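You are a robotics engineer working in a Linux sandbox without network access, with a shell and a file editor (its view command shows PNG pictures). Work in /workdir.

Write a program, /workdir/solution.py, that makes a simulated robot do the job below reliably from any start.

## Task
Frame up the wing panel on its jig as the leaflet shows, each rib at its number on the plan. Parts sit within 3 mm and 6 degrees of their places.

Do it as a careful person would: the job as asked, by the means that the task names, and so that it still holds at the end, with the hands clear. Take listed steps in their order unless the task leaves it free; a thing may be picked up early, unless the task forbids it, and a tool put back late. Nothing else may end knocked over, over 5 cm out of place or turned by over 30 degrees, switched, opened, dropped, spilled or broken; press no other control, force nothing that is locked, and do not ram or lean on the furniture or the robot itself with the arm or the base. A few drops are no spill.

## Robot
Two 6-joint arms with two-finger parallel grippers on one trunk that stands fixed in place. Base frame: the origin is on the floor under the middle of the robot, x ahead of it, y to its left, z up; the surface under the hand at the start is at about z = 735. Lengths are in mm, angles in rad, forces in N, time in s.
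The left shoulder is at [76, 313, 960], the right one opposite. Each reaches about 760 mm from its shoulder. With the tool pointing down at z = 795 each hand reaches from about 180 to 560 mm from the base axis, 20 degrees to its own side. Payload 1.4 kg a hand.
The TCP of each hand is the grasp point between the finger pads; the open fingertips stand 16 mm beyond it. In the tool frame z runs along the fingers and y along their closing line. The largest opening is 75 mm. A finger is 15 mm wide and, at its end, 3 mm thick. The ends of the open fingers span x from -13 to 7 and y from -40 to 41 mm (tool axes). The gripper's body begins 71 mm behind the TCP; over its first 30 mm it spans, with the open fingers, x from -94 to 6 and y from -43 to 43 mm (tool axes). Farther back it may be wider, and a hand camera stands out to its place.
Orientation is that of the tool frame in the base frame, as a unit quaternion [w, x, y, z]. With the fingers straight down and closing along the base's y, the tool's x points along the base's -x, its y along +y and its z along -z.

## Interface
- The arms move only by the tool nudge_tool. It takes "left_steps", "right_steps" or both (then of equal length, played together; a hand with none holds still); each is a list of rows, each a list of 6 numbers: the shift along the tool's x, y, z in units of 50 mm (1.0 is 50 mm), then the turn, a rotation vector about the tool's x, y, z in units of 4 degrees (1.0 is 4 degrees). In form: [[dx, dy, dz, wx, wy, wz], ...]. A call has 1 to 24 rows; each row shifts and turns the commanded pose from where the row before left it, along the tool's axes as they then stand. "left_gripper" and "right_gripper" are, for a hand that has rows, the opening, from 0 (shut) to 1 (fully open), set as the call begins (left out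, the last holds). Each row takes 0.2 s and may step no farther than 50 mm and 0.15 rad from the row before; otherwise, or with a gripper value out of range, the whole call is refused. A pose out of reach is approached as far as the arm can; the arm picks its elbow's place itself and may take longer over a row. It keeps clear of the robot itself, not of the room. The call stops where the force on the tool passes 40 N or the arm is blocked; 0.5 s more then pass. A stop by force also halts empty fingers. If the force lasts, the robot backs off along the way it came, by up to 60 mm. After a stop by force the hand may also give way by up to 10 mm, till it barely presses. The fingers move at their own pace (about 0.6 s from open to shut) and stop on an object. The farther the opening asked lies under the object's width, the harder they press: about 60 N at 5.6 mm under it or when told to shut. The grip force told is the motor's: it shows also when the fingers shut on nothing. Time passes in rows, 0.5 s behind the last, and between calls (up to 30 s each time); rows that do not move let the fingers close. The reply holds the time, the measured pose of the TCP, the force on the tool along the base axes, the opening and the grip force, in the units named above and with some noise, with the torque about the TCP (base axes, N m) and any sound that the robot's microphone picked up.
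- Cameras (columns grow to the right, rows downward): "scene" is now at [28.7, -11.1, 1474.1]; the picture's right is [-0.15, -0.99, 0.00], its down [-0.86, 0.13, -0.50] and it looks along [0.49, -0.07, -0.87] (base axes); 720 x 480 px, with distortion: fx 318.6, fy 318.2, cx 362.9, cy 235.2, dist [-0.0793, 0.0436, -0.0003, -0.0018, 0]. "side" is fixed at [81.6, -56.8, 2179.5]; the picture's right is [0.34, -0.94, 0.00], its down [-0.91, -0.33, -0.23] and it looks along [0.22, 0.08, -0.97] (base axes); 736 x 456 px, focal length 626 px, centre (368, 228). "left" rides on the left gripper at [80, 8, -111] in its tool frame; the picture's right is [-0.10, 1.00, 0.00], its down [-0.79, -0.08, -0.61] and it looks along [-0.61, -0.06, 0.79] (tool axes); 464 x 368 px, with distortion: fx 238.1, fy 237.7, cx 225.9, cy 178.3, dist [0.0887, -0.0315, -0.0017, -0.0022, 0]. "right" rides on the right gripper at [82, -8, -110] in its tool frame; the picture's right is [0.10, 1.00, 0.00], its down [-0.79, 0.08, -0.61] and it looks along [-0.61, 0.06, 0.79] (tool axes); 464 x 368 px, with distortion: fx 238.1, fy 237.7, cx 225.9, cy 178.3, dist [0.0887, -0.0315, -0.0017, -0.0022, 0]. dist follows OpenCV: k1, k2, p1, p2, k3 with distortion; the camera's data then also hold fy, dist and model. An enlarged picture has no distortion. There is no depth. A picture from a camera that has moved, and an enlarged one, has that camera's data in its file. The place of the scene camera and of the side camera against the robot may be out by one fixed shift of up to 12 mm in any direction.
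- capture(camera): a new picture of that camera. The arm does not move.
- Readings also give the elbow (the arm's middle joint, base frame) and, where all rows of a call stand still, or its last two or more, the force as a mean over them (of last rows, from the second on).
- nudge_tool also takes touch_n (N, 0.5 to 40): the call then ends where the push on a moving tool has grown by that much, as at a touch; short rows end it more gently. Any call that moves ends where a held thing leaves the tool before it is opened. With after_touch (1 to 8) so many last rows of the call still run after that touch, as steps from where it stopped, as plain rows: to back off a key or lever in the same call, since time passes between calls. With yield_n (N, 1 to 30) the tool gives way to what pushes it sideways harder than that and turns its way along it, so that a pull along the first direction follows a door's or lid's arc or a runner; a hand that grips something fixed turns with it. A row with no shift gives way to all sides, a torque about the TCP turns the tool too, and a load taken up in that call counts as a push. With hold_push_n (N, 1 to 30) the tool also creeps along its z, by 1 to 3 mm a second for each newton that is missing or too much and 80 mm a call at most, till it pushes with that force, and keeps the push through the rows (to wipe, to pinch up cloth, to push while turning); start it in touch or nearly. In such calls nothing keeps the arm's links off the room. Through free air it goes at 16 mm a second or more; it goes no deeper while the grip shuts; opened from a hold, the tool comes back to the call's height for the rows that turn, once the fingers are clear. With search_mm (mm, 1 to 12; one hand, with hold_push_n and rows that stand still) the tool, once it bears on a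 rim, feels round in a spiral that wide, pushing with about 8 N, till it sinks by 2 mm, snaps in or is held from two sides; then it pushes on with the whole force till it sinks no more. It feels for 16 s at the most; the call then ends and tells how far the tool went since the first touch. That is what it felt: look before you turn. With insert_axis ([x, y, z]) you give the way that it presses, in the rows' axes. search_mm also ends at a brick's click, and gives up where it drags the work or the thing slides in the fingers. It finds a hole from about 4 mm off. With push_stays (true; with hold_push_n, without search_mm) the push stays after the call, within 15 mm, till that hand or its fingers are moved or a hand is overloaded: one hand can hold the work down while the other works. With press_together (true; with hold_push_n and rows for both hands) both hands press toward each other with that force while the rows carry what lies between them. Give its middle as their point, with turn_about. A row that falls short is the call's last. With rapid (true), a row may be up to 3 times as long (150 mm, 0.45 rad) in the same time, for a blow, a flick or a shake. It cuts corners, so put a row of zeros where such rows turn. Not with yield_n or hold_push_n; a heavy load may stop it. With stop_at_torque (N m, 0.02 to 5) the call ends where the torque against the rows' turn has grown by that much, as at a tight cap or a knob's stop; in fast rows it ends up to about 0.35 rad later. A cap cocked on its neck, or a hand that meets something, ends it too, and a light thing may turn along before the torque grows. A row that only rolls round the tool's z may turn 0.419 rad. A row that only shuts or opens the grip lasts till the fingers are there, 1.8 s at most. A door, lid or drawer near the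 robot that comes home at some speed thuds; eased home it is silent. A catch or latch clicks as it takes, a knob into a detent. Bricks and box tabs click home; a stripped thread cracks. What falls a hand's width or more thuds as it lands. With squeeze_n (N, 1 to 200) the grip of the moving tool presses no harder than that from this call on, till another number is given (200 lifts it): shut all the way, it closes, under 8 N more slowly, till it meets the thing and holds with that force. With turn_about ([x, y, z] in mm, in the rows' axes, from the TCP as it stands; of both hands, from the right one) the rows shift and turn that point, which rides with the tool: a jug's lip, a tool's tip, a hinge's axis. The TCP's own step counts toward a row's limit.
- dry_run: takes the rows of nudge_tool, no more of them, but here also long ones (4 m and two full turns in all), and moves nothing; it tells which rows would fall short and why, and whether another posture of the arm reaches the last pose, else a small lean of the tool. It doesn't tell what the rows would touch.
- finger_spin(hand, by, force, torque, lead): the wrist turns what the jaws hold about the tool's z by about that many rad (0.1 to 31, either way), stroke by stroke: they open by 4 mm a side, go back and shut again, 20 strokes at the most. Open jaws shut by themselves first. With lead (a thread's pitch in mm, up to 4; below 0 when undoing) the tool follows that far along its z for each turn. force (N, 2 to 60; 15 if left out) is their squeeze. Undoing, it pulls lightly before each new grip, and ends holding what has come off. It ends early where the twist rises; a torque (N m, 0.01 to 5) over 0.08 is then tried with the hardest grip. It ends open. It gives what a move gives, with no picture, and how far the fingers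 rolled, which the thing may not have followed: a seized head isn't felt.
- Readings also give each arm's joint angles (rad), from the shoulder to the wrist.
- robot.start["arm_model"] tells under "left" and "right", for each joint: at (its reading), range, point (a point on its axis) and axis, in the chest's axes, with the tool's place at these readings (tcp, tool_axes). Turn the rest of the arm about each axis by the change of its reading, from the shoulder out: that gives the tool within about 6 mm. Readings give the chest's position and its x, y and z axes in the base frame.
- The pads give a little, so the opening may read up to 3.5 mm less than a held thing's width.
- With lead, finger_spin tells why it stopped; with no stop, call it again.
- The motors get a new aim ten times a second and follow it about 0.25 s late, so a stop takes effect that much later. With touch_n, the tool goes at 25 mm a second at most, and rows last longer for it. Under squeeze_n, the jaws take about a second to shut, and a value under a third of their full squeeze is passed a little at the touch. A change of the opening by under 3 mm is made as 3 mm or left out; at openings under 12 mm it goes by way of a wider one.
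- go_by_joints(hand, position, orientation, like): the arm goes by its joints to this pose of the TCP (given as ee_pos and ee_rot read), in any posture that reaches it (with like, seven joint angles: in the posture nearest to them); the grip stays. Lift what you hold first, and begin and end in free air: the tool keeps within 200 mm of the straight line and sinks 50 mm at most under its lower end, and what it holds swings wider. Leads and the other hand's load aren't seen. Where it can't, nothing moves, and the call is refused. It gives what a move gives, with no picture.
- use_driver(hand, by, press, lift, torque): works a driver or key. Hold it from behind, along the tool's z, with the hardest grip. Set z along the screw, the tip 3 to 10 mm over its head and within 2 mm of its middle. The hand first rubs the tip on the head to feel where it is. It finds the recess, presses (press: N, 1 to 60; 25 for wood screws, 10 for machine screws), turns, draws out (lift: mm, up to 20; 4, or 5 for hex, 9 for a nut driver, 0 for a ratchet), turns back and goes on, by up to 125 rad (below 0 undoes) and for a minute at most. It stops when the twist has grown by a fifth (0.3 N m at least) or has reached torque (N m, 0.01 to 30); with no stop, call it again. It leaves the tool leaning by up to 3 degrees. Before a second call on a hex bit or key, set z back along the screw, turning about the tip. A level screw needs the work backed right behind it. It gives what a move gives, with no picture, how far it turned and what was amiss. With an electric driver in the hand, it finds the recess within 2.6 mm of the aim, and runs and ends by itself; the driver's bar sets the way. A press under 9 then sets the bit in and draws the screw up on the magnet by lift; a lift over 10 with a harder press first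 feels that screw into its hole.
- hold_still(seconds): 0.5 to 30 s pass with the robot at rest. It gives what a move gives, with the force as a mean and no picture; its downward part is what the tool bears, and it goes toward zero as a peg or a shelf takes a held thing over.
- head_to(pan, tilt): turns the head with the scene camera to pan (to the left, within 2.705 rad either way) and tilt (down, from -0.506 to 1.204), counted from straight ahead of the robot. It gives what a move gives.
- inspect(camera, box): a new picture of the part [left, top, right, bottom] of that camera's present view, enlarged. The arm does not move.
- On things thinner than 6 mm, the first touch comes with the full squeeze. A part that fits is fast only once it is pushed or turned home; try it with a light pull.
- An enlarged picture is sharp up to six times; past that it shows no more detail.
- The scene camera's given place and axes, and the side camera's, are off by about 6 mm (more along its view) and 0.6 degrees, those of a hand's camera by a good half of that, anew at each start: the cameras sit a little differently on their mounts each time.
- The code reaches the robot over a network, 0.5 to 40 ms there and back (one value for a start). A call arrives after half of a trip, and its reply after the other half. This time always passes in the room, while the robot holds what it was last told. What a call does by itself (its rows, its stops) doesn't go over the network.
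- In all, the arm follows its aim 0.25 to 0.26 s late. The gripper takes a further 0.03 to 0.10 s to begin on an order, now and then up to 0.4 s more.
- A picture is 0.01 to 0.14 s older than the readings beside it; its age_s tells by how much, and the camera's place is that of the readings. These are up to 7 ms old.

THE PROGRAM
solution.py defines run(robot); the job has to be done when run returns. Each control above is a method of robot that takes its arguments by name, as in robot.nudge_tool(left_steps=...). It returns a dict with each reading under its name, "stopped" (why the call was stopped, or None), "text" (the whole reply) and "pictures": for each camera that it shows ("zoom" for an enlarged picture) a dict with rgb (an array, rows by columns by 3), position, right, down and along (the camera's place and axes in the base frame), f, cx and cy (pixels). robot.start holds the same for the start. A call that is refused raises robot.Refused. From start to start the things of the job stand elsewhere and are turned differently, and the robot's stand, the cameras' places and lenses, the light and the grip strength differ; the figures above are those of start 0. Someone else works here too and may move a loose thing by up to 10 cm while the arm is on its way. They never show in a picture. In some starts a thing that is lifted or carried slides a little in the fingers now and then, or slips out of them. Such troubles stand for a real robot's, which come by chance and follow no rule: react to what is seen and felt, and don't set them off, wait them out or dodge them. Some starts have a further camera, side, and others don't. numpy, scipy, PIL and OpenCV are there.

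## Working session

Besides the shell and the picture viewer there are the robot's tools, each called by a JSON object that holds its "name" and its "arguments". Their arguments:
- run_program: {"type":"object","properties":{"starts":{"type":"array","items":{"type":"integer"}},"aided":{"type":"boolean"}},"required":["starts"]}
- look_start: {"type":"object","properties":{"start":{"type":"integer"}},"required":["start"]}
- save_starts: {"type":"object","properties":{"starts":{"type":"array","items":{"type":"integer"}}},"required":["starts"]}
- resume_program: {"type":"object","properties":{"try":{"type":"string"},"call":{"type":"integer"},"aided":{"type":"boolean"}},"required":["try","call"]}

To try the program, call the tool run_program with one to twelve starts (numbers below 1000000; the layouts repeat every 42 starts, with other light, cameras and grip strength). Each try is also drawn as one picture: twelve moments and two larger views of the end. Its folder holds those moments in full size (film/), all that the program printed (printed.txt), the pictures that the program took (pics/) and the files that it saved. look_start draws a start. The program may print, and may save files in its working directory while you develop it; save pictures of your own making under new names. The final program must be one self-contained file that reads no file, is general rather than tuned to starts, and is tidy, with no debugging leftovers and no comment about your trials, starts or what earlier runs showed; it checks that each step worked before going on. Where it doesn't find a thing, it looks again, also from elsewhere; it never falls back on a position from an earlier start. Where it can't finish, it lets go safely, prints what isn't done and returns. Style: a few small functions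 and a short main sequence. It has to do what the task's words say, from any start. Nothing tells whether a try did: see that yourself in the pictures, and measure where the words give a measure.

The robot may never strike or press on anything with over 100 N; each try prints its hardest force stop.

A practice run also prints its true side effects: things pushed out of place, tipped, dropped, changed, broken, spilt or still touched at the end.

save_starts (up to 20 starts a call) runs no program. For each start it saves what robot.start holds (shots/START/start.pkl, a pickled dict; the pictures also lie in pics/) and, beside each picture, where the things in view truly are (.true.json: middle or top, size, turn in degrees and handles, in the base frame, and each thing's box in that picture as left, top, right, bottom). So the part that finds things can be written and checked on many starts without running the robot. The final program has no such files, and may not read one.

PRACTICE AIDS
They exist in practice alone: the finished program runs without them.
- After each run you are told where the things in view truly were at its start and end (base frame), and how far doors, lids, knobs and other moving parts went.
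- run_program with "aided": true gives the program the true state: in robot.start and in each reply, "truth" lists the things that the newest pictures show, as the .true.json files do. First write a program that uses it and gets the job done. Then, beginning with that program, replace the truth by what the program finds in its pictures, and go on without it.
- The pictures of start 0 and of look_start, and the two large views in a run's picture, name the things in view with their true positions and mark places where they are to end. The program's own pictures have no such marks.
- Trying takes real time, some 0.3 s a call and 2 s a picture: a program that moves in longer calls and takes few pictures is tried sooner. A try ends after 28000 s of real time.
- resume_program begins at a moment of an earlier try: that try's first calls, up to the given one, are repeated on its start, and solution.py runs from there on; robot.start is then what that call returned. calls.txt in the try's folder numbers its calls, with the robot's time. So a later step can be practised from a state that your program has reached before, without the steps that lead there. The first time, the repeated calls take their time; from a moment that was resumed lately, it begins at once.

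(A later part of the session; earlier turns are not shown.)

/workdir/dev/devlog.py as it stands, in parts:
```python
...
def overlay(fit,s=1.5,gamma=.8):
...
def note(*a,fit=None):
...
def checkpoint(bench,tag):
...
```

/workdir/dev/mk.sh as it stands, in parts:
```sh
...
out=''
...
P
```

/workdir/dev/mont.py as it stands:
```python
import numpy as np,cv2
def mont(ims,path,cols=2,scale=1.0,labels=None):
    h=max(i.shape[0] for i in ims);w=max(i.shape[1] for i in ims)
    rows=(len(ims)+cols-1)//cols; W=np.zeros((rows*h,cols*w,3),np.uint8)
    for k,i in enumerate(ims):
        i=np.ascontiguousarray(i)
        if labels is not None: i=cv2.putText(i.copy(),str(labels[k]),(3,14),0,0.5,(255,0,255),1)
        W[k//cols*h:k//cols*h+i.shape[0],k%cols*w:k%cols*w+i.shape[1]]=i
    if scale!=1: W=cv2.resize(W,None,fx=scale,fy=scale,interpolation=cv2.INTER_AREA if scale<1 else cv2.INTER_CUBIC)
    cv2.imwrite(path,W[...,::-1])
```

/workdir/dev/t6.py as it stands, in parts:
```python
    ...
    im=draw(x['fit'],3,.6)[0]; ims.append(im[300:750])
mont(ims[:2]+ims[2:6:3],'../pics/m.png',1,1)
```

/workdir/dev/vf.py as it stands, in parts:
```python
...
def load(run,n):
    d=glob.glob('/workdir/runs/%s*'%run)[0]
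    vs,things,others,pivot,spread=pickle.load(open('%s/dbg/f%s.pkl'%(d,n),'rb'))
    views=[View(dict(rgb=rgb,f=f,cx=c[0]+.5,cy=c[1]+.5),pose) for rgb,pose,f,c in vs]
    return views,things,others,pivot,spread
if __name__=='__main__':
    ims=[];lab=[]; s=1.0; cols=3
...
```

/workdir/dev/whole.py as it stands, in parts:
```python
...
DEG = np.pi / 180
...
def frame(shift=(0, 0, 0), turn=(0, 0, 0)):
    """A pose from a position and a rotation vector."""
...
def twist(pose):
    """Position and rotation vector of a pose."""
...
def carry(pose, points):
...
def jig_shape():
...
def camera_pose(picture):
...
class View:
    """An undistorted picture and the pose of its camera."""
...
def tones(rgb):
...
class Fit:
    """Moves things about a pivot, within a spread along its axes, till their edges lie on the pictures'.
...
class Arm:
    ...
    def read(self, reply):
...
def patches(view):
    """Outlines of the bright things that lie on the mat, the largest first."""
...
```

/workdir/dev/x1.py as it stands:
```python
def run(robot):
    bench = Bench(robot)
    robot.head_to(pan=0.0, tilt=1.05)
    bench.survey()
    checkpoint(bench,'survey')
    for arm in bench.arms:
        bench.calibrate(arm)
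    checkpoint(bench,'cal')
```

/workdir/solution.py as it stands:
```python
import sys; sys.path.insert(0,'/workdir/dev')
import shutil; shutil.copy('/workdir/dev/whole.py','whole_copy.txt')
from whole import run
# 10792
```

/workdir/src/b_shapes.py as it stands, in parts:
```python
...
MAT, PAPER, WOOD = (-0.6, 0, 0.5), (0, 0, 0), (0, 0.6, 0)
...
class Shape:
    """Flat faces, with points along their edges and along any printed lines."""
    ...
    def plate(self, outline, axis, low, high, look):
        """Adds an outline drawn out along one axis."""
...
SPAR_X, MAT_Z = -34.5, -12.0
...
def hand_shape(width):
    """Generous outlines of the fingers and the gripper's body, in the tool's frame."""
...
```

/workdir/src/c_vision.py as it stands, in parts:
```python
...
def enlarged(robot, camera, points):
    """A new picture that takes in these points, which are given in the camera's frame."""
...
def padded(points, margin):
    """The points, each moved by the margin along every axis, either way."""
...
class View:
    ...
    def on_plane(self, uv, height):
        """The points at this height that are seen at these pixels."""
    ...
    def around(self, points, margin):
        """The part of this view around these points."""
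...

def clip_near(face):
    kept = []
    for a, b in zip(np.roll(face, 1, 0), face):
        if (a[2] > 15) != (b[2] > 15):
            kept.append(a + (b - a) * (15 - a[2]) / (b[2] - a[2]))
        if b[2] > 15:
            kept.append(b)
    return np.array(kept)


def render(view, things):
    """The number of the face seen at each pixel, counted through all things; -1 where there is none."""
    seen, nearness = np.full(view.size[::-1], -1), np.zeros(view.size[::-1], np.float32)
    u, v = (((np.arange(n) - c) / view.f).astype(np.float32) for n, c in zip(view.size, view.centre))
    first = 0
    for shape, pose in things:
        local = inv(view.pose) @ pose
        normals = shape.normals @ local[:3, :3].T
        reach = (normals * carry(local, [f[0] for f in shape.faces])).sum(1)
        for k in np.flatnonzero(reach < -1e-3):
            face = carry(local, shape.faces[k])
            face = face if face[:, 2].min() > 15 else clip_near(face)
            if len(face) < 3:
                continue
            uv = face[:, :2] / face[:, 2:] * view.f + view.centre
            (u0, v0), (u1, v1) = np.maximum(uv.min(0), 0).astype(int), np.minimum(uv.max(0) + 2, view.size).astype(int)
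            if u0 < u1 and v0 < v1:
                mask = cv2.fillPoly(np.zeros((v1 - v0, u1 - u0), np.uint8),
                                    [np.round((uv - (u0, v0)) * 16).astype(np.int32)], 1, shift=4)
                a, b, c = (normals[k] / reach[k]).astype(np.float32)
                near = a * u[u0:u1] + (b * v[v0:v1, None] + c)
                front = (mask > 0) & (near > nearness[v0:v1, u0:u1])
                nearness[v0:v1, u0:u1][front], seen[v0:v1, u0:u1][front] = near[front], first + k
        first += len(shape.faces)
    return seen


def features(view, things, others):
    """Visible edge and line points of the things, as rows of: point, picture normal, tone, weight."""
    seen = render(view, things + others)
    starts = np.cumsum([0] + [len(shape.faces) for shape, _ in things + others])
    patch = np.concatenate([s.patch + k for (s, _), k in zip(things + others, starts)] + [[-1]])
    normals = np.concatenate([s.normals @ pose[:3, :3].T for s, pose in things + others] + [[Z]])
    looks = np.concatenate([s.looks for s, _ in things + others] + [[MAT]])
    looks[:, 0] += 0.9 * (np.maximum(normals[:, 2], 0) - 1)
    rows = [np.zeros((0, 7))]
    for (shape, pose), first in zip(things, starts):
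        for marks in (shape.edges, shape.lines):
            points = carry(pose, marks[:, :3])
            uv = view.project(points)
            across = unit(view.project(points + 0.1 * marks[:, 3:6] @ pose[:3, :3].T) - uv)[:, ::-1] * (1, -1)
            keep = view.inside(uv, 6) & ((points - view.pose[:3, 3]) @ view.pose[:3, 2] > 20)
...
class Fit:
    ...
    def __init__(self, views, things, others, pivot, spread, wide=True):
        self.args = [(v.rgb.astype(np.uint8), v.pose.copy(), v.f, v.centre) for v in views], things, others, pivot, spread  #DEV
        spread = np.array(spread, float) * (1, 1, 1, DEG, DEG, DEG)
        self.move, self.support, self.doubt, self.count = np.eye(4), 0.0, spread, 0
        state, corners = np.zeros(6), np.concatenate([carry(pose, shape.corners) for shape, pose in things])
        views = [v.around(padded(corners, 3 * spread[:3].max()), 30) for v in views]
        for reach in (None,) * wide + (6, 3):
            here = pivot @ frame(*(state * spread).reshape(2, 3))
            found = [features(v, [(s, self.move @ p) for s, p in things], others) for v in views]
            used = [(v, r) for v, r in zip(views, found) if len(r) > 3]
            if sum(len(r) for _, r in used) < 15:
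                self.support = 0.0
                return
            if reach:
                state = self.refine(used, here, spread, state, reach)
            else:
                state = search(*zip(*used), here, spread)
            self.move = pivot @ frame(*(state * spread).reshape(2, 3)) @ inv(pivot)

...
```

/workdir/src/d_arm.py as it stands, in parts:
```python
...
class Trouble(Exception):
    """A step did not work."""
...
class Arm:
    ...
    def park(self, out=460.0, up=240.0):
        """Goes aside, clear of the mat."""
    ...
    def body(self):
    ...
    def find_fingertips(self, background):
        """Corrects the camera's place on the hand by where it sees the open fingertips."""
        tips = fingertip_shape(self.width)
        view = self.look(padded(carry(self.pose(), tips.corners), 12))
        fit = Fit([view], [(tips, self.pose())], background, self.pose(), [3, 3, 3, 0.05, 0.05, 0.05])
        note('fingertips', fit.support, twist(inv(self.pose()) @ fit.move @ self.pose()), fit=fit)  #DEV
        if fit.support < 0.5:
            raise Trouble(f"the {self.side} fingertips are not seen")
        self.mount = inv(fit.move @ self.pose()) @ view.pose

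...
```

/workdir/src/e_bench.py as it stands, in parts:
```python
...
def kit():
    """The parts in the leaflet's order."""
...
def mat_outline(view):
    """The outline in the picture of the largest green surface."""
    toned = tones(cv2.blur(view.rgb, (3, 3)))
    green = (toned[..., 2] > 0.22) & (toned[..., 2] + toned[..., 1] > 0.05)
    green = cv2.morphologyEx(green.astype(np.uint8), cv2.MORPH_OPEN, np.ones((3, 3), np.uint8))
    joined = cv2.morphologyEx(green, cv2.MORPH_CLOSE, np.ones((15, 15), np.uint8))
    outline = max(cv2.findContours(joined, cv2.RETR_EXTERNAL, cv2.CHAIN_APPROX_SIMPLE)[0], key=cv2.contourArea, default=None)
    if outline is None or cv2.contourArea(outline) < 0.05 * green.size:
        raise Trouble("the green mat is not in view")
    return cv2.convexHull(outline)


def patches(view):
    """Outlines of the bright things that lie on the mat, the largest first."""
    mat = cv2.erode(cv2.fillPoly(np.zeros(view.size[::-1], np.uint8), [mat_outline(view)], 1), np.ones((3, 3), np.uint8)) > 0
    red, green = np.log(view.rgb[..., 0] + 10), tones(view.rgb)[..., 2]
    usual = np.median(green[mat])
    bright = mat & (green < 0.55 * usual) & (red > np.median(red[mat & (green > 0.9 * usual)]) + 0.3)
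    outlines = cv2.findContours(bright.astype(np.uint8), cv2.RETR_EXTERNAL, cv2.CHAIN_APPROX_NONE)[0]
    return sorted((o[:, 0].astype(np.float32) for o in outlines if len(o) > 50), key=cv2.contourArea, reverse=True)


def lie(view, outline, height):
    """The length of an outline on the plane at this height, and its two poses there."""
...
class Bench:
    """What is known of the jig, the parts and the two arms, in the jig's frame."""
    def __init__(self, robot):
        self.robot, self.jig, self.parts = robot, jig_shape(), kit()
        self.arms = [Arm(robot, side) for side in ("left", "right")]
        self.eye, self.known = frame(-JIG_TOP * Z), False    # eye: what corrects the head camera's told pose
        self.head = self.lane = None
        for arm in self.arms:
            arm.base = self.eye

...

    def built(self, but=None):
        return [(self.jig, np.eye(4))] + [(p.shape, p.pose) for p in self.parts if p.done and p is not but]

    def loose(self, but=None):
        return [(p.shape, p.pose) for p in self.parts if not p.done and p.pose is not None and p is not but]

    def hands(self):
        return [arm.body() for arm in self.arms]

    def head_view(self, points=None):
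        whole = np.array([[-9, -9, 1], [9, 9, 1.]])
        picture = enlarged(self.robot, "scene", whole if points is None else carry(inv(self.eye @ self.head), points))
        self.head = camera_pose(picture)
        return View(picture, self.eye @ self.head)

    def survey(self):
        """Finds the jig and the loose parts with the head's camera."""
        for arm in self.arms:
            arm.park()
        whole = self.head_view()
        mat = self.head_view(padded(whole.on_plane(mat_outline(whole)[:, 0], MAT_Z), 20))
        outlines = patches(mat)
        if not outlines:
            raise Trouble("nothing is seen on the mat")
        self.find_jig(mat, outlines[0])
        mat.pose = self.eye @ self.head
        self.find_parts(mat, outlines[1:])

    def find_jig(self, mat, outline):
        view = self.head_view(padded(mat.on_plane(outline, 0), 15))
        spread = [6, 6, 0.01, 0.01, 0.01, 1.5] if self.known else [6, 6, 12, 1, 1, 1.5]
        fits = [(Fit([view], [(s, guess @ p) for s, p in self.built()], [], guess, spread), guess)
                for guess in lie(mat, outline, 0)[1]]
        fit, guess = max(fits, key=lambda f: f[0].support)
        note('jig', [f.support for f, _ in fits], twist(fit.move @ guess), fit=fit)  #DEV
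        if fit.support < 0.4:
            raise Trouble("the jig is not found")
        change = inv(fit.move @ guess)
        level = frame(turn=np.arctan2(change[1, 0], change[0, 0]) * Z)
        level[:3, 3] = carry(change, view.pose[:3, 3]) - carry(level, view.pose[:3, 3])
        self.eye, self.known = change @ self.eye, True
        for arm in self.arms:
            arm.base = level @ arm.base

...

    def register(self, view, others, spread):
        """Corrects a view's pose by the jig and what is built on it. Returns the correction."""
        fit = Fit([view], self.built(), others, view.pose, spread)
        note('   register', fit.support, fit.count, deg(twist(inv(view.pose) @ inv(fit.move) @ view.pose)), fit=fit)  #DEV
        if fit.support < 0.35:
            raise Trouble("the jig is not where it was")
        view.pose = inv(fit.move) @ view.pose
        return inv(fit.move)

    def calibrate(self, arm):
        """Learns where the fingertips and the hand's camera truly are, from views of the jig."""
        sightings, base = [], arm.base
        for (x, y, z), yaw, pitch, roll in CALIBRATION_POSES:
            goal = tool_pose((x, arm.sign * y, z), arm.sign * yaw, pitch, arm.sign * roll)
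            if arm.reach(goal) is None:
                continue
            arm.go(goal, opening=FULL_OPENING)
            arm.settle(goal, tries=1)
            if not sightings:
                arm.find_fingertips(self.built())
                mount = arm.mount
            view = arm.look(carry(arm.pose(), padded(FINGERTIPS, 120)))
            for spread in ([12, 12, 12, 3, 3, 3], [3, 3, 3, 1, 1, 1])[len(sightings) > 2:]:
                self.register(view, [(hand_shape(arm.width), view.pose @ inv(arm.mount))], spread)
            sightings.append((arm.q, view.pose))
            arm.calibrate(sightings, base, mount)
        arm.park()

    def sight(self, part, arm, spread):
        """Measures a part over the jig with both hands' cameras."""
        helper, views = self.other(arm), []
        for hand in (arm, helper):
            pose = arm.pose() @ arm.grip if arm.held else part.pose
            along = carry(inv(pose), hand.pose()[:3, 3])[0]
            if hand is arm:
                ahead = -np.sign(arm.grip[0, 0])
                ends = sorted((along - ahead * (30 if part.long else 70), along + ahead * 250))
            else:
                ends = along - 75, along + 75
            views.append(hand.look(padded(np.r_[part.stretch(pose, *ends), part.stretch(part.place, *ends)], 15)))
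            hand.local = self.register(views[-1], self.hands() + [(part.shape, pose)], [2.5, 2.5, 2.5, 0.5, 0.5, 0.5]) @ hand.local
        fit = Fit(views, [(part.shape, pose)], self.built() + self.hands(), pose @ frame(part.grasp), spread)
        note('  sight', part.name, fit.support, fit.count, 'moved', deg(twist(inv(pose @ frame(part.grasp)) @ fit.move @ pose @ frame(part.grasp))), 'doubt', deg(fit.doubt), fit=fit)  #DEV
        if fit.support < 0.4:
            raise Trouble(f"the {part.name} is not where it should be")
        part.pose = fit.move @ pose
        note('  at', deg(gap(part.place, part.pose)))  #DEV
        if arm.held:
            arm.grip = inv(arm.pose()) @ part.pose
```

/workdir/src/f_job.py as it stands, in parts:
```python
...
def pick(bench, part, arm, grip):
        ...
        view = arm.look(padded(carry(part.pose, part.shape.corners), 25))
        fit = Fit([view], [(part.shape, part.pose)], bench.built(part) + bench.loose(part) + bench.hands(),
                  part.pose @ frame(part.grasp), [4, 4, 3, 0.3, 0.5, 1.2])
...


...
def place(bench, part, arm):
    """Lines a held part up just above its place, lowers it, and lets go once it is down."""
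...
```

View /workdir/pics/m.png

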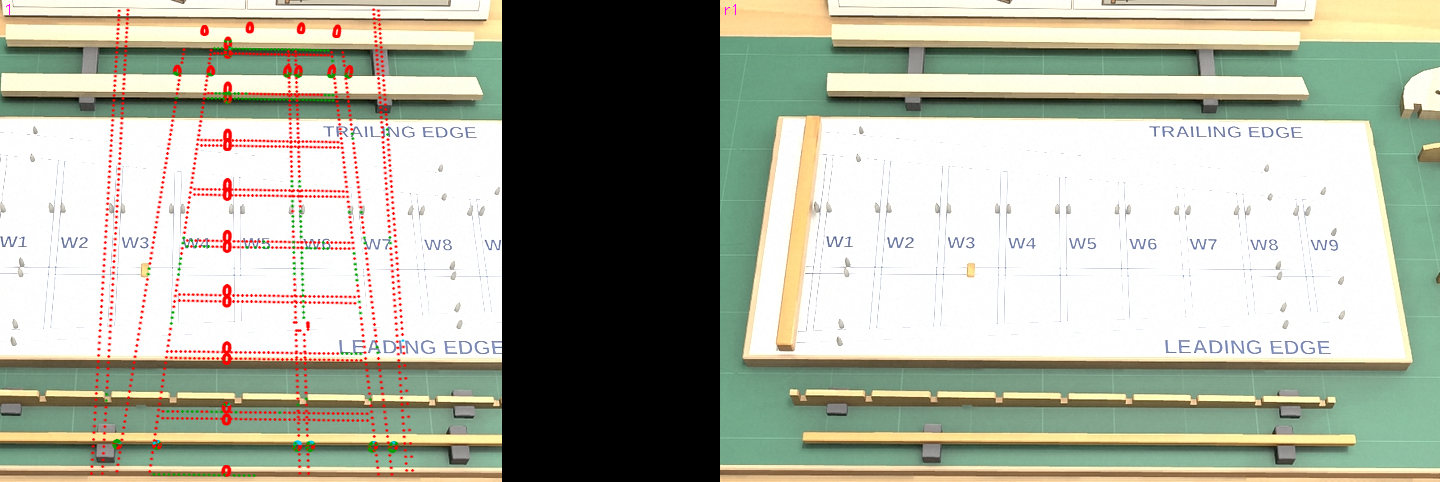

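```bash
cd /workdir; python3 - <<'E'
p='/workdir/src/e_bench.py'
s=open(p).read()
s=s.replace('''        fits = [(Fit([view], [(s, guess @ p) for s, p in self.built()], [], guess, spread), guess)
                for guess in lie(mat, outline, 0)[1]]''','''        guesses = [pose @ frame(turn=np.pi / 2 * Z) for pose in lie(mat, outline, 0)[1]]
        fits = [(Fit([view], [(s, guess @ p) for s, p in self.built()], [], guess, spread), guess) for guess in guesses]''')
open(p,'w').write(s)
E
dev/mk.sh extra dev/x1.py
```

```text
(no output)
```

{"name": "run_program", "arguments": {"starts": [12], "aided": true}}

```text
start 12: the program ran to its end; ended at 152 s after 59 calls; force stops 0; side effects: none; picture: runs/017_start12/film.png
truly, at the start (base frame, mm): wing jig middle [493.0, -20.0, 761.0], turned -90.0 degrees; leading edge strip middle [680.0, -14.0, 767.0], turned -93.0 degrees; trailing edge strip middle [634.0, -14.0, 762.0], turned -84.0 degrees; slotted spar web middle [359.0, -10.0, 756.0], turned -90.0 degrees; numbered rib middle [461.0, -365.0, 759.0], turned -180.0 degrees; numbered rib middle [461.0, 332.0, 759.0], turned 180.0 degrees; numbered rib middle [573.0, -362.0, 758.0], turned 180.0 degrees; numbered rib middle [573.0, 334.0, 758.0], turned 180.0 degrees; numbered rib middle [405.0, -360.0, 758.0], turned -180.0 degrees; numbered rib middle [405.0, 337.0, 757.0], turned -180.0 degrees; numbered rib middle [517.0, -357.0, 757.0], turned 180.0 degrees; numbered rib middle [517.0, 339.0, 756.0], turned 180.0 degrees; numbered rib middle [629.0, 340.0, 756.0], turned 180.0 degrees; top spar middle [327.0, -20.0, 762.0], turned -90.0 degrees; wing tip block middle [636.0, -334.0, 753.0], turned -4.0 degrees; green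 project board middle [505.0, -20.0, 747.0], turned -90.0 degrees
truly, at the end (base frame, mm): wing jig middle [493.0, -20.0, 761.0], turned -90.0 degrees; leading edge strip middle [680.0, -14.0, 767.0], turned -93.0 degrees; trailing edge strip middle [634.0, -14.0, 762.0], turned -84.0 degrees; slotted spar web middle [359.0, -10.0, 756.0], turned -90.0 degrees; numbered rib middle [461.0, -365.0, 759.0], turned -180.0 degrees; numbered rib middle [461.0, 332.0, 759.0], turned 180.0 degrees; numbered rib middle [573.0, -362.0, 758.0], turned 180.0 degrees; numbered rib middle [573.0, 334.0, 758.0], turned 180.0 degrees; numbered rib middle [405.0, -360.0, 758.0], turned -180.0 degrees; numbered rib middle [405.0, 337.0, 757.0], turned -180.0 degrees; numbered rib middle [517.0, -357.0, 757.0], turned 180.0 degrees; numbered rib middle [517.0, 339.0, 756.0], turned 180.0 degrees; numbered rib middle [629.0, 340.0, 756.0], turned 180.0 degrees; top spar middle [327.0, -20.0, 762.0], turned -90.0 degrees; wing tip block middle [636.0, -334.0, 753.0], turned -4.0 degrees; carbon arm middle [249.0, 684.0, 952.0], turned 3.0 degrees
  0.41  0.6  -0.25  1.19  0.29  1.1   0.27] 
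 [[-0.51 -1.12  0.17 -0.23  0.1   0.13]
 [-0.1   0.33  0.6  -0.19  0.35 -0.24]
 [ 0.43  0.28 -0.32  0.42 -0.96  0.33]
 [ 0.39  0.39 -0.49  0.87  0.39 -0.92]
 [ 0.53  0.19  0.26  0.11 -1.03  0.46]
 [-0.9  -0.31 -0.11  0.17  0.17  0.28]] 
      settle [-1.11 -0.82 -5.73 -0.31  1.01  0.01] [-1.18 18.78 -8.58  8.22 -1.16 -1.28] 
fingertips 0.86 [-6.85  0.86  4.2  -0.   -0.    0.  ] [f12]
   register 0.85 1768 [-10.05  -4.97  -1.91  -0.66  -0.03  -1.76] [f13]
   register 0.85 1763 [ 0.02 -0.03 -0.   -0.01 -0.   -0.01] [f14]
      settle [ 0.22  0.02  1.52 -0.01 -0.2   0.31] [ 0.39 -4.08  0.71  1.14  0.47 -5.28] 
   register 0.81 1345 [ 3.46  4.09 -1.13  0.48 -0.35 -0.46] [f15]
   register 0.80 1342 [ 0.1  -0.01  0.03  0.   -0.02 -0.02] [f16]
      settle [-0.69 -0.25  1.78  0.15 -0.13  0.21] [-1.03 -7.99  6.25 -1.89 -3.46 -3.79] 
   register 0.85 906 [-1.16  2.45  1.86  0.11  0.36  0.3 ] [f17]
   register 0.85 906 [-0.  0. -0.  0. -0.  0.] [f18]
      settle [-0.86 -0.45 -0.54 -0.01 -0.03  0.05] [ 0.14 -4.83 11.17 -6.48  0.42 -0.83] 
   register 0.79 1295 [ 0.04  0.04  0.22 -0.29 -0.26 -0.19] [f19]
      settle [-0.28  0.6   1.53  0.39 -0.13  0.2 ] [-0.35 -7.16  7.62 -6.37 -5.54 -1.5 ] 
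   register 0.78 775 [ 0.76 -0.1  -0.21  0.06  0.24 -0.15] [f20]
      settle [ 0.08 -1.6   0.91  0.02 -0.53 -0.08] [ -3.21 -12.17  16.42 -13.11   1.42  -1.59] 
   register 0.85 1105 [-1.52  1.55  1.21 -0.37  0.25  0.18] [f21]
calibrated [  1.71  -8.7   15.88 -33.61  26.61 -16.89  -0.     5.51  -1.59   0.     0.     0.  ] [-1.2  -1.    0.76 -0.29 -0.01  0.2  -0.07  2.01 -0.39] 
 [[ 0.38  0.01 -0.39 -0.16  0.32 -0.05]
 [-1.31  1.25  0.23  0.67  0.6  -0.09]
 [ 0.12 -0.49  0.55  0.01  0.25  0.29]
 [ 0.24  0.34  0.09 -0.56 -0.82 -0.47]
 [-0.28  0.14 -0.16 -0.49  0.33  0.88]
 [ 0.54 -1.45 -0.14 -0.17 -1.22 -0.11]] 
      settle [ 0.28 -0.72  1.68  0.22 -0.2   0.08] [-2.25 -7.58  6.22 -2.95 -1.62 -3.56] 
   register 0.80 771 [ 0.99  0.77  0.96 -0.19  0.15  0.23] [f22]
calibrated [  1.79  -4.6   14.68 -33.77  25.96 -16.58   0.     4.54  -3.2    0.     0.    -0.  ] [-1.27 -1.02  0.95 -0.35  0.06  0.19 -0.09  1.98 -0.42] 
 [[ 0.55 -0.12 -0.38 -0.26  0.23 -0.01]
 [-1.18  1.12  0.28  0.56  0.4  -0.08]
 [ 0.25 -0.61  0.48 -0.06  0.1   0.27]
 [ 0.49  0.2   0.12 -0.66 -0.94 -0.42]
 [-0.05 -0.06 -0.09 -0.56  0.16  0.84]
 [ 0.68 -1.51 -0.18 -0.24 -1.3  -0.05]
 [-1.1   0.72 -0.01  0.31  0.86 -0.13]] 
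== checkpoint cal robot time 151.7 real 203 cpu 49
```

```bash
cd /workdir; head -62 runs/017_start12/printed.txt; cd dev; python3 vf.py 017 2 12 s1.5
```

```text
jig [0.23 0.62] [489.51 -23.44   5.32   0.01  -0.    -0.  ] [f1]
parts 6 
 [[0.66 0.   0.   0.   0.64 0.   0.   0.   0.   0.   0.   0.   0.   0.   0.   0.   0.  ]
 [0.67 0.   0.   0.   0.48 0.   0.   0.   0.   0.   0.   0.   0.   0.   0.   0.   0.  ]
 [0.42 0.38 0.   0.   0.39 0.   0.   0.   0.   0.   0.   0.   0.   0.   0.   0.   0.  ]
 [0.   0.   0.   0.   0.   0.   0.63 0.   0.   0.   0.   0.   0.   0.   0.   0.   0.  ]
 [0.   0.   0.   0.   0.   0.   0.87 0.   0.   0.   0.   0.   0.   0.   0.   0.   0.  ]
 [0.   0.   0.   0.   0.   0.88 0.69 0.   0.63 0.   0.   0.   0.   0.   0.   0.   0.  ]
 [0.   0.   0.   0.   0.   0.73 0.63 0.   0.87 0.   0.   0.   0.   0.   0.   0.   0.  ]
 [0.   0.   0.   0.   0.   0.6  0.   0.64 0.71 0.   0.   0.   0.   0.   0.   0.   0.  ]
 [0.   0.   0.   0.   0.   0.58 0.   0.86 0.58 0.52 0.   0.   0.   0.   0.   0.   0.  ]
 [0.   0.   0.   0.   0.   0.   0.   0.66 0.   0.64 0.   0.   0.   0.   0.   0.   0.  ]
 [0.   0.   0.   0.   0.   0.   0.   0.63 0.   0.87 0.   0.   0.62 0.   0.   0.   0.  ]
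 [0.   0.   0.34 0.   0.   0.   0.   0.   0.   0.69 0.55 0.   0.85 0.   0.   0.   0.  ]
 [0.65 0.76 0.   0.72 0.66 0.   0.   0.   0.   0.   0.   0.   0.   0.   0.   0.   0.  ]
 [0.   0.   0.87 0.   0.   0.   0.   0.   0.   0.29 0.24 0.   0.3  0.   0.   0.   0.  ]] 
leading edge 0.64 [187.09   6.7  -13.03   0.05  -0.06  89.64] 
trailing edge 0.67 [137.65   5.89  -2.4    0.11   0.02 -88.82] 
rib W2 0.87 [-33.34 375.66 -12.68   0.04  -0.19 -90.1 ] 
rib W3 0.88 [  77.56 -315.87  -12.36    0.33    0.01  -89.88] 
rib W4 0.87 [ 78.08 375.6  -12.6    0.03  -0.18 -90.12] 
rib W6 0.86 [-89.16 375.51 -12.49   0.02  -0.12 -90.07] 
rib W7 0.64 [ 21.87 374.93 -12.59   0.25  -0.4  -90.13] 
rib W8 0.62 [133.44 374.4  -12.88   0.08  -0.49 -90.52] 
rib W9 0.55 [ -31.   -353.05  -11.94   -0.03   -0.13  -93.04] 
top spar 0.72 [-134.59    8.96  -10.94   -0.03    0.04   90.4 ] 
tip block 0.87 [ 116.78 -310.53  -12.85   -0.03   -0.29   86.16] 
== checkpoint survey robot time 8.7 real 66 cpu 27
      settle [ 0.63  1.23  1.38  0.02 -0.34 -0.14] [-1.88 -6.47  5.94 -3.67  2.15 -4.91] 
fingertips 0.90 [-0.21 -0.44 -2.27 -0.    0.    0.  ] [f2]
   register 0.73 1263 [-6.01 10.63  9.02 -0.    0.02  3.93] [f3]
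   register 0.74 1255 [-0.09 -0.02  0.01 -0.01  0.02  0.01] [f4]
      settle [-0.21 -0.43  1.68  0.14 -0.    0.03] [ 1.94 -1.82 -4.22  7.33  2.9   1.51] 
   register 0.80 848 [ 4.14  0.79 -2.55  0.79 -0.18  0.07] [f5]
   register 0.80 838 [-0.04 -0.08 -0.02 -0.03  0.01  0.  ] [f6]
      settle [-0.02  0.01  1.95 -0.08 -0.35 -0.1 ] [  0.7  -11.    12.48  -7.1    1.78  -1.19] 
   register 0.73 1120 [ 1.89 -0.11  2.42 -0.35  0.16 -0.01] [f7]
   register 0.75 1125 [-0.06 -0.06  0.01 -0.02  0.02  0.01] [f8]
      settle [-1.07 -0.38  1.95 -0.05 -0.01 -0.21] [ 1.47 -6.83  5.03  0.69 -1.51 -1.8 ] 
   register 0.76 728 [ 0.51 -0.74  0.43  0.24 -0.26  0.25] [f9]
      settle [ 0.37 -0.44 -0.5   0.12 -0.07 -0.2 ] [ 1.77  3.   -4.25  0.8   2.45 -1.42] 
   register 0.81 1059 [-0.01  0.77  0.25 -0.34 -0.13 -0.31] [f10]
      settle [ 0.39 -0.1  -0.1   0.03 -0.16 -0.29] [ 0.54 -0.3   1.07 -1.95  1.75 -4.76] 
   register 0.77 822 [-1.12  0.41  0.58  0.09  0.04 -0.1 ] [f11]
calibrated [ 16.94 -12.64  14.25 -46.52  22.73 -47.    -0.     8.73  -1.58  -0.    -0.    -0.  ] [-0.89 -0.8   0.41  0.6  -0.25  1.19  0.29  1.1   0.27] 
 [[-0.51 -1.12  0.17 -0.23  0.1   0.13]
 [-0.1   0.33  0.6  -0.19  0.35 -0.24]
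 [ 0.43  0.28 -0.32  0.42 -0.96  0.33]
 [ 0.39  0.39 -0.49  0.87  0.39 -0.92]
 [ 0.53  0.19  0.26  0.11 -1.03  0.46]
 [-0.9  -0.31 -0.11  0.17  0.17  0.28]] 
      settle [-1.11 -0.82 -5.73 -0.31  1.01  0.01] [-1.18 18.78 -8.58  8.22 -1.16 -1.28] 
fingertips 0.86 [-6.85  0.86  4.2  -0.   -0.    0.  ] [f12]
   register 0.85 1768 [-10.05  -4.97  -1.91  -0.66  -0.03  -1.76] [f13]
   register 0.85 1763 [ 0.02 -0.03 -0.   -0.01 -0.   -0.01] [f14]
      settle [ 0.22  0.02  1.52 -0.01 -0.2   0.31] [ 0.39 -4.08  0.71  1.14  0.47 -5.28] 
   register 0.81 1345 [ 3.46  4.09 -1.13  0.48 -0.35 -0.46] [f15]
   register 0.80 1342 [ 0.1  -0.01  0.03  0.   -0.02 -0.02] [f16]
      settle [-0.69 -0.25  1.78  0.15 -0.13  0.21] [-1.03 -7.99  6.25 -1.89 -3.46 -3.79] 
   register 0.85 906 [-1.16  2.45  1.86  0.11  0.36  0.3 ] [f17]
   register 0.85 906 [-0.  0. -0.  0. -0.  0.] [f18]
      settle [-0.86 -0.45 -0.54 -0.01 -0.03  0.05] [ 0.14 -4.83 11.17 -6.48  0.42 -0.83] 
2 0.90 57 [-0.21 -0.44 -2.27 -0.02  0.    0.02]
12 0.86 56 [-6.85  0.86  4.2  -0.03 -0.    0.04]
```

View /workdir/pics/m.png

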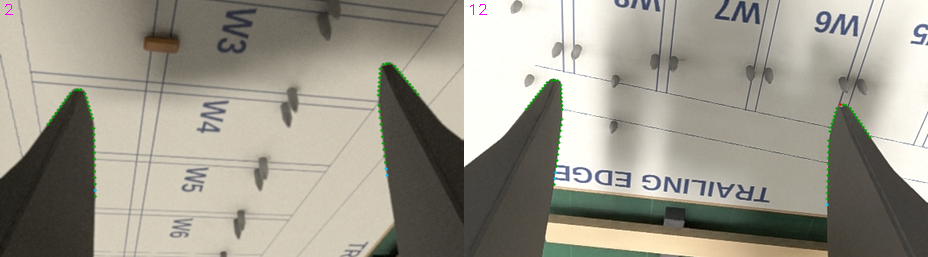

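```bash
cd /workdir/dev; cat > t7.py <<'E'
import sys,json,glob
from vf import *
def pic(run,n):
    d=glob.glob('/workdir/runs/%s*'%run)[0]
    j=json.load(open(f'{d}/pics/{n}_zoom.json')); j['rgb']=cv2.imread(f'{d}/pics/{n}_zoom.png')[...,::-1]
    return j
if __name__=='__main__':
    j=pic('017','006'); print({k:v for k,v in j.items() if k!='rgb'})
    v=View(j,camera_pose(j)); im=v.rgb.astype(np.uint8).copy()
    for o in patches(v): cv2.polylines(im,[o.astype(np.int32)],True,(255,0,0))
    t=tones(v.rgb)
    mont([im,np.dstack([np.clip(t[...,2]*300+100,0,255).astype(np.uint8)]*3),np.dstack([np.clip(t[...,1]*150+100,0,255).astype(np.uint8)]*3),v.rgb.astype(np.uint8)],'../pics/m.png',2)
E
python3 t7.py
```

```text
{'position': [29.2, 0.1, 1473.7], 'right': [0.0015, -1.0, 0.0], 'down': [-0.8684, -0.0013, -0.4958], 'along': [0.4958, 0.0007, -0.8684], 'f': 584.0, 'cx': 342.5, 'cy': 261.9, 'age_s': 0.022}
```

View /workdir/pics/m.png

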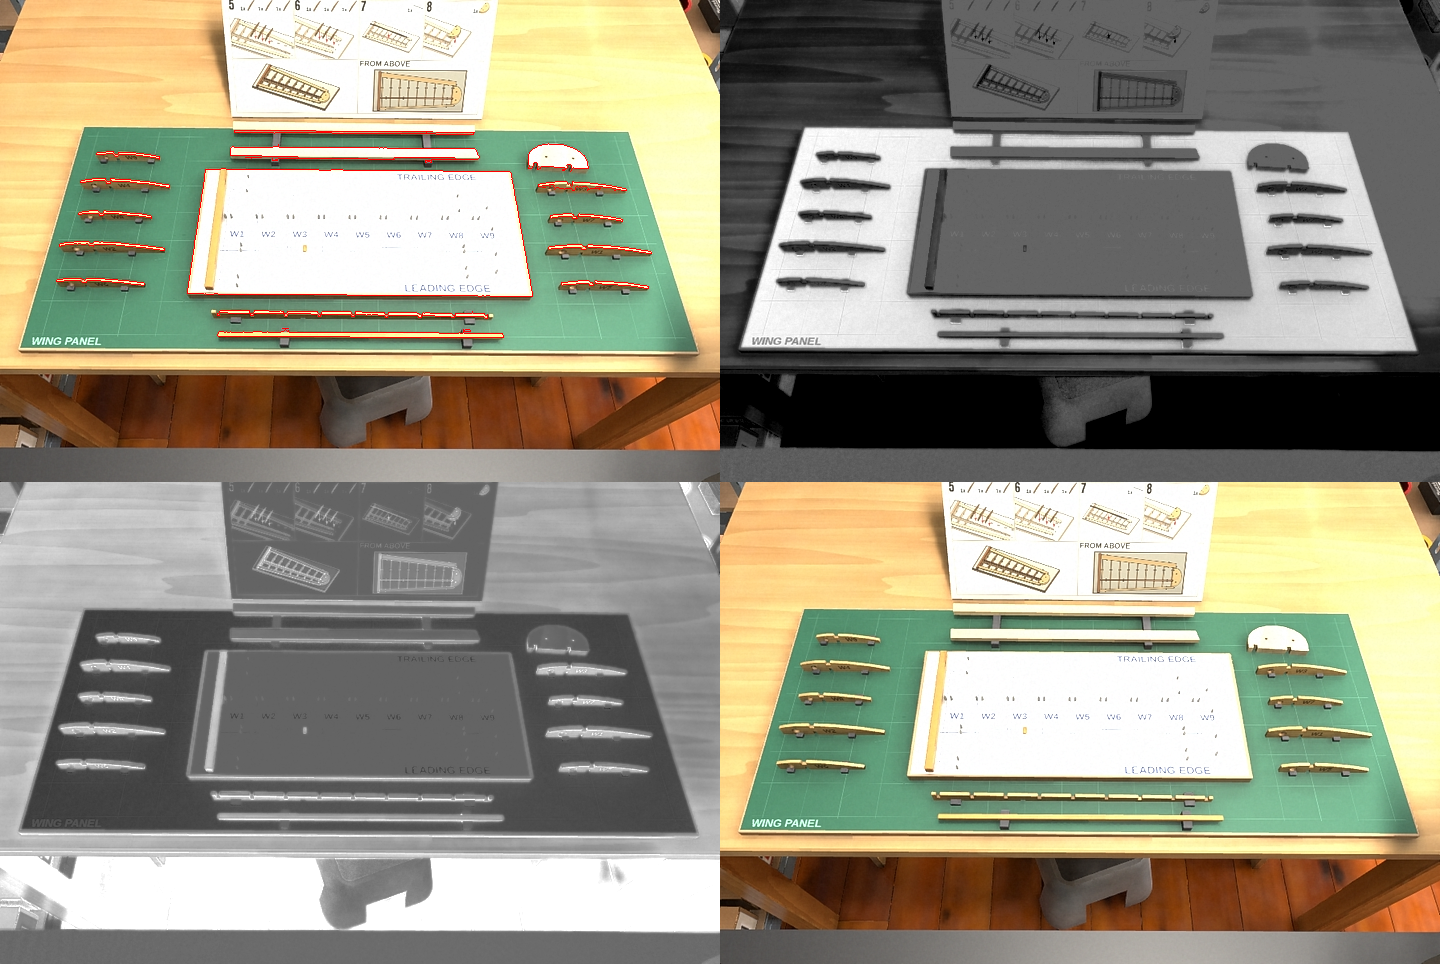

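```bash
cd /workdir; python3 - <<'E'
p='/workdir/src/e_bench.py'
s=open(p).read()
a=s.index('    red, green = np.log(view'); b=s.index('    return sorted((o[:, 0]')
s=s[:a]+'''    light, warm, green = np.moveaxis(tones(view.rgb) - np.median(tones(view.rgb)[mat], 0), -1, 0)
    bright = mat & (green < -0.25) & (warm + np.maximum(light, 0) > 0.75)
    outlines = cv2.findContours(bright.astype(np.uint8), cv2.RETR_EXTERNAL, cv2.CHAIN_APPROX_NONE)[0]
'''+s[b:]
open(p,'w').write(s)
E
dev/mk.sh; cd dev; cat > t8.py <<'E'
from t7 import *
views,things,_,pivot,spread=load('017',1); f=Fit(views,things,[],pivot,spread); J=f.move@pivot
eye=inv(J)@frame(-759*Z)
import os; print(sorted(os.listdir('../runs/017_start12/pics')))
j=pic('017','008'); v=View(j,eye@camera_pose(j)); print(j['f'])
K=kit(); ims=[]
for part,x,z in ((K[0],187,0),(K[1],141,0)):
  for yaw in (-90,90):
    P=frame((x,6,z),yaw*DEG*Z); f=Fit([v],[(part.shape,P)],[(jig_shape(),np.eye(4))],P,[4,4,.7,.2,.2,1.3]); print(part.name,yaw,f.support,deg(twist(f.move@P)))
    ims+=overlay(f,2,1.3)
mont(ims,'../pics/m.png',1)
E
python3 t8.py
```

```text
['000_left.json', '000_left.png', '000_right.json', '000_right.png', '000_scene.json', '000_scene.png', '000_side.json', '000_side.png', '005_zoom.json', '005_zoom.png', '006_zoom.json', '006_zoom.png', '007_zoom.json', '007_zoom.png', '008_zoom.json', '008_zoom.png', '009_zoom.json', '009_zoom.png', '010_zoom.json', '010_zoom.png', '012_zoom.json', '012_zoom.png', '014_zoom.json', '014_zoom.png', '016_zoom.json', '016_zoom.png', '020_zoom.json', '020_zoom.png', '021_zoom.json', '021_zoom.png', '025_zoom.json', '025_zoom.png', '029_zoom.json', '029_zoom.png', '033_zoom.json', '033_zoom.png', '037_zoom.json', '037_zoom.png', '042_zoom.json', '042_zoom.png', '049_zoom.json', '049_zoom.png',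 '050_zoom.json', '050_zoom.png', '054_zoom.json', '054_zoom.png', '058_zoom.json', '058_zoom.png', '062_zoom.json', '062_zoom.png', '066_zoom.json', '066_zoom.png', '070_zoom.json', '070_zoom.png', '075_zoom.json', '075_zoom.png']
1135.8
leading edge -90 0.5085392553260693 [185.23   5.99  -1.36   0.15  -0.1  -89.98]
leading edge 90 0.45706718157309717 [180.94   5.85  -0.94  -0.    -0.02  91.6 ]
trailing edge -90 0.7693468323496039 [139.91   6.01  -1.96   0.35  -0.23 -89.98]
trailing edge 90 0.6173153857453716 [135.33   5.54  -1.18   0.04   0.01  90.  ]
```

View /workdir/pics/m.png

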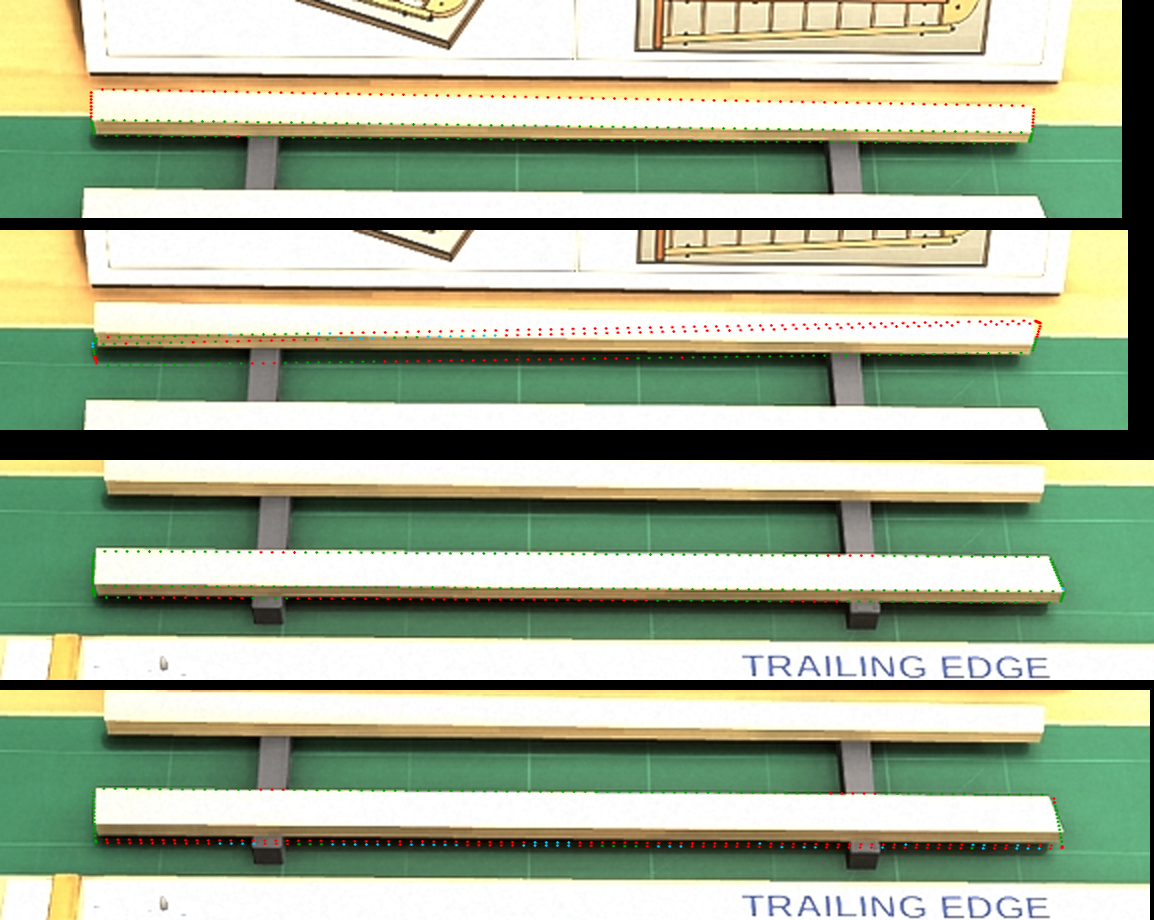

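```bash
cd /workdir; python3 - <<'E'
p='/workdir/src/c_vision.py'
s=open(p).read()
a=s.index('        normals = shape.normals @ local'); b=s.index('        first += len(shape.faces)')
s=s[:a]+'''        points = carry(local, np.concatenate(shape.faces))
        starts = np.cumsum([0] + [len(f) for f in shape.faces])
        normals = shape.normals @ local[:3, :3].T
        reach = (normals * points[starts[:-1]]).sum(1)
        beyond = np.c_[points[:, :2] < points[:, 2:] * (u[0], v[0]), points[:, :2] > points[:, 2:] * (u[-1], v[-1])]
        for k in np.flatnonzero((reach < -1e-3) & ~np.logical_and.reduceat(beyond, starts[:-1]).any(1)):
            face = clip_near(points[starts[k]:starts[k + 1]])
            if len(face) < 3:
                continue
            uv = face[:, :2] / face[:, 2:] * view.f + view.centre
            (u0, v0), (u1, v1) = np.maximum(uv.min(0), 0).astype(int), np.minimum(uv.max(0) + 2, view.size).astype(int)
            if u0 < u1 and v0 < v1:
                mask = cv2.fillPoly(np.zeros((v1 - v0, u1 - u0), np.uint8),
                                    [np.round((uv - (u0, v0)) * 16).astype(np.int32)], 1, shift=4)
                a, b, c = (normals[k] / reach[k]).astype(np.float32)
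                near = a * u[u0:u1] + (b * v[v0:v1, None] + c)
                front = (mask > 0) & (near > nearness[v0:v1, u0:u1])
                nearness[v0:v1, u0:u1][front], seen[v0:v1, u0:u1][front] = near[front], first + k
'''+s[b:]
s=s.replace('''def clip_near(face):
''','''def clip_near(face):
    if face[:, 2].min() > 15:
        return face
''')
s=s.replace("[[MAT]])","[[UNKNOWN]])")
s=s.replace('''        views = [v.around(padded(corners, 3 * spread[:3].max()), 30) for v in views]
''','''        views = [v.around(padded(corners, 3 * spread[:3].max()), 30) for v in views]
        views = [v for v in views if v.size.min() > 20]
''')
open(p,'w').write(s)
p='/workdir/src/b_shapes.py'
s=open(p).read()
s=s.replace('HAND','UNKNOWN')
open(p,'w').write(s)
p='/workdir/src/d_arm.py'
s=open(p).read()
s=s.replace('[3, 3, 3, 0.05, 0.05, 0.05])','[4, 3, 4, 0.05, 0.05, 0.05])')
open(p,'w').write(s)

p='/workdir/src/e_bench.py'
s=open(p).read()
a=s.index('    def built(self'); b=s.index('    def register')
s=s[:a]+'''    def built(self, but=None):
        """The jig and the parts that are in place."""
        return [(self.jig, np.eye(4))] + [(p.shape, p.pose) for p in self.parts if p.done and p is not but]

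    def surroundings(self, but=None):
        """The mat, the hands and the loose parts."""
        loose = [(p.shape, p.pose) for p in self.parts if not p.done and p.pose is not None and p is not but]
        return [(self.mat, np.eye(4))] + [arm.body() for arm in self.arms] + loose

    def head_view(self, points=None):
        whole = np.array([[-9, -9, 1], [9, 9, 1.]])
        picture = enlarged(self.robot, "scene", whole if points is None else carry(inv(self.eye @ self.head), points))
        self.head = camera_pose(picture)
        return View(picture, self.eye @ self.head)

    def survey(self):
        """Finds the jig and the loose parts with the head's camera."""
        for arm in self.arms:
            arm.park()
        for part in self.parts:
            part.pose = part.pose if part.done else None
        whole = self.head_view()
        view = self.head_view(padded(whole.on_plane(mat_outline(whole), MAT_Z), 20))
        outlines = patches(view)
        if not outlines:
            raise Trouble("nothing is seen on the mat")
        self.mat = mat_shape(view)
        self.find_jig(view, outlines[0])
        view.pose = self.eye @ self.head
        self.mat = mat_shape(view)
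        self.find_parts(view, outlines[1:])

    def find_jig(self, overview, outline):
        view = self.head_view(padded(overview.on_plane(outline, 0), 15))
        spread = [6, 6, 0.01, 0.01, 0.01, 1.5] if self.known else [6, 6, 12, 1, 1, 1.5]
        guesses = [pose @ frame(turn=np.pi / 2 * Z) for pose in lie(overview, outline, 0)[1]]
        fits = [Fit([view], [(s, guess @ p) for s, p in self.built()], [(self.mat, frame(-30 * Z))], guess, spread) for guess in guesses]
        fit, guess = max(zip(fits, guesses), key=lambda pair: pair[0].support)
        note('jig', [f.support for f in fits], twist(fit.move @ guess), fit=fit)  #DEV
        if fit.support < 0.4:
            raise Trouble("the jig is not found")
        change = inv(fit.move @ guess)
        level = frame(turn=np.arctan2(change[1, 0], change[0, 0]) * Z)
        level[:3, 3] = carry(change, view.pose[:3, 3]) - carry(level, view.pose[:3, 3])
        self.eye, self.known = change @ self.eye, True
        for arm in self.arms:
            arm.base = level @ arm.base

    def find_parts(self, overview, outlines):
        """Tries each loose part on each outline of about its length, and pairs them off by how well they fit."""
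        low, high = self.mat.corners.min(0), self.mat.corners.max(0)
        tiles = [self.head_view(padded(low + (high - low) * (x, y, 1), 130))
                 for x in (0.25, 0.8) for y in (0.125, 0.375, 0.625, 0.875)]
        wanted, others = [p for p in self.parts if not p.done], self.built() + self.surroundings()
        support, poses = np.zeros((len(wanted), len(outlines))), {}
        for (i, part), (j, outline) in itertools.product(enumerate(wanted), enumerate(outlines)):
            for rest in (MAT_Z, 0)[:1 + part.long]:
                length, guesses = lie(overview, outline, rest + part.height / 2)
                for guess in guesses if -9 < length - part.length < 18 else []:
                    pose = guess @ frame(-part.middle)
                    fit = Fit(tiles, [(part.shape, pose)], others, guess, [4, 4, 0.7, 0.2, 0.2, 400 / part.length])
                    if fit.support > support[i, j]:
                        support[i, j], poses[i, j] = fit.support, fit.move @ pose
                    if part.long: note(' ', part.name, j, rest, fit.support, deg(twist(fit.move @ pose)))  #DEV
        note('parts\\n', support)  #DEV
        for i, j in zip(*linear_sum_assignment(-support)):
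            if support[i, j] > 0.45:
                wanted[i].pose = poses[i, j]
                note(wanted[i].name, support[i, j], deg(twist(poses[i, j])))  #DEV

'''+s[b:]
s=s.replace('''    return cv2.convexHull(outline)
''','''    return cv2.convexHull(outline)[:, 0]


def mat_shape(view):
    outline = cv2.approxPolyDP(mat_outline(view), 2, True)[:, 0]
    return Shape().plate(view.on_plane(outline, MAT_Z)[:, :2], 2, MAT_Z - 2, MAT_Z - 0.5, MAT)
''')
s=s.replace("self.head = self.lane = None","self.head = self.mat = self.lane = None")
s=s.replace("[(hand_shape(arm.width), view.pose @ inv(arm.mount))], spread)","[(hand_shape(arm.width), view.pose @ inv(arm.mount)), (self.mat, np.eye(4))], spread)")
s=s.replace("self.hands() + [(part.shape, pose)]","self.surroundings(part) + [(part.shape, pose)]")
s=s.replace("self.built() + self.hands()","self.built() + self.surroundings(part)")
s=s.replace("arm.find_fingertips(self.built())","arm.find_fingertips(self.built() + [(self.mat, np.eye(4))])")
open(p,'w').write(s)
p='/workdir/src/f_job.py'
s=open(p).read()
s=s.replace("bench.built(part) + bench.loose(part) + bench.hands()","bench.built() + bench.surroundings(part)")
open(p,'w').write(s)
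E
cat > dev/x0.py <<'E'
def run(robot):
    bench = Bench(robot)
    robot.head_to(pan=0.0, tilt=1.05)
    bench.survey()
    checkpoint(bench,'survey')
E
dev/mk.sh extra dev/x0.py
```

```text
(no output)
```

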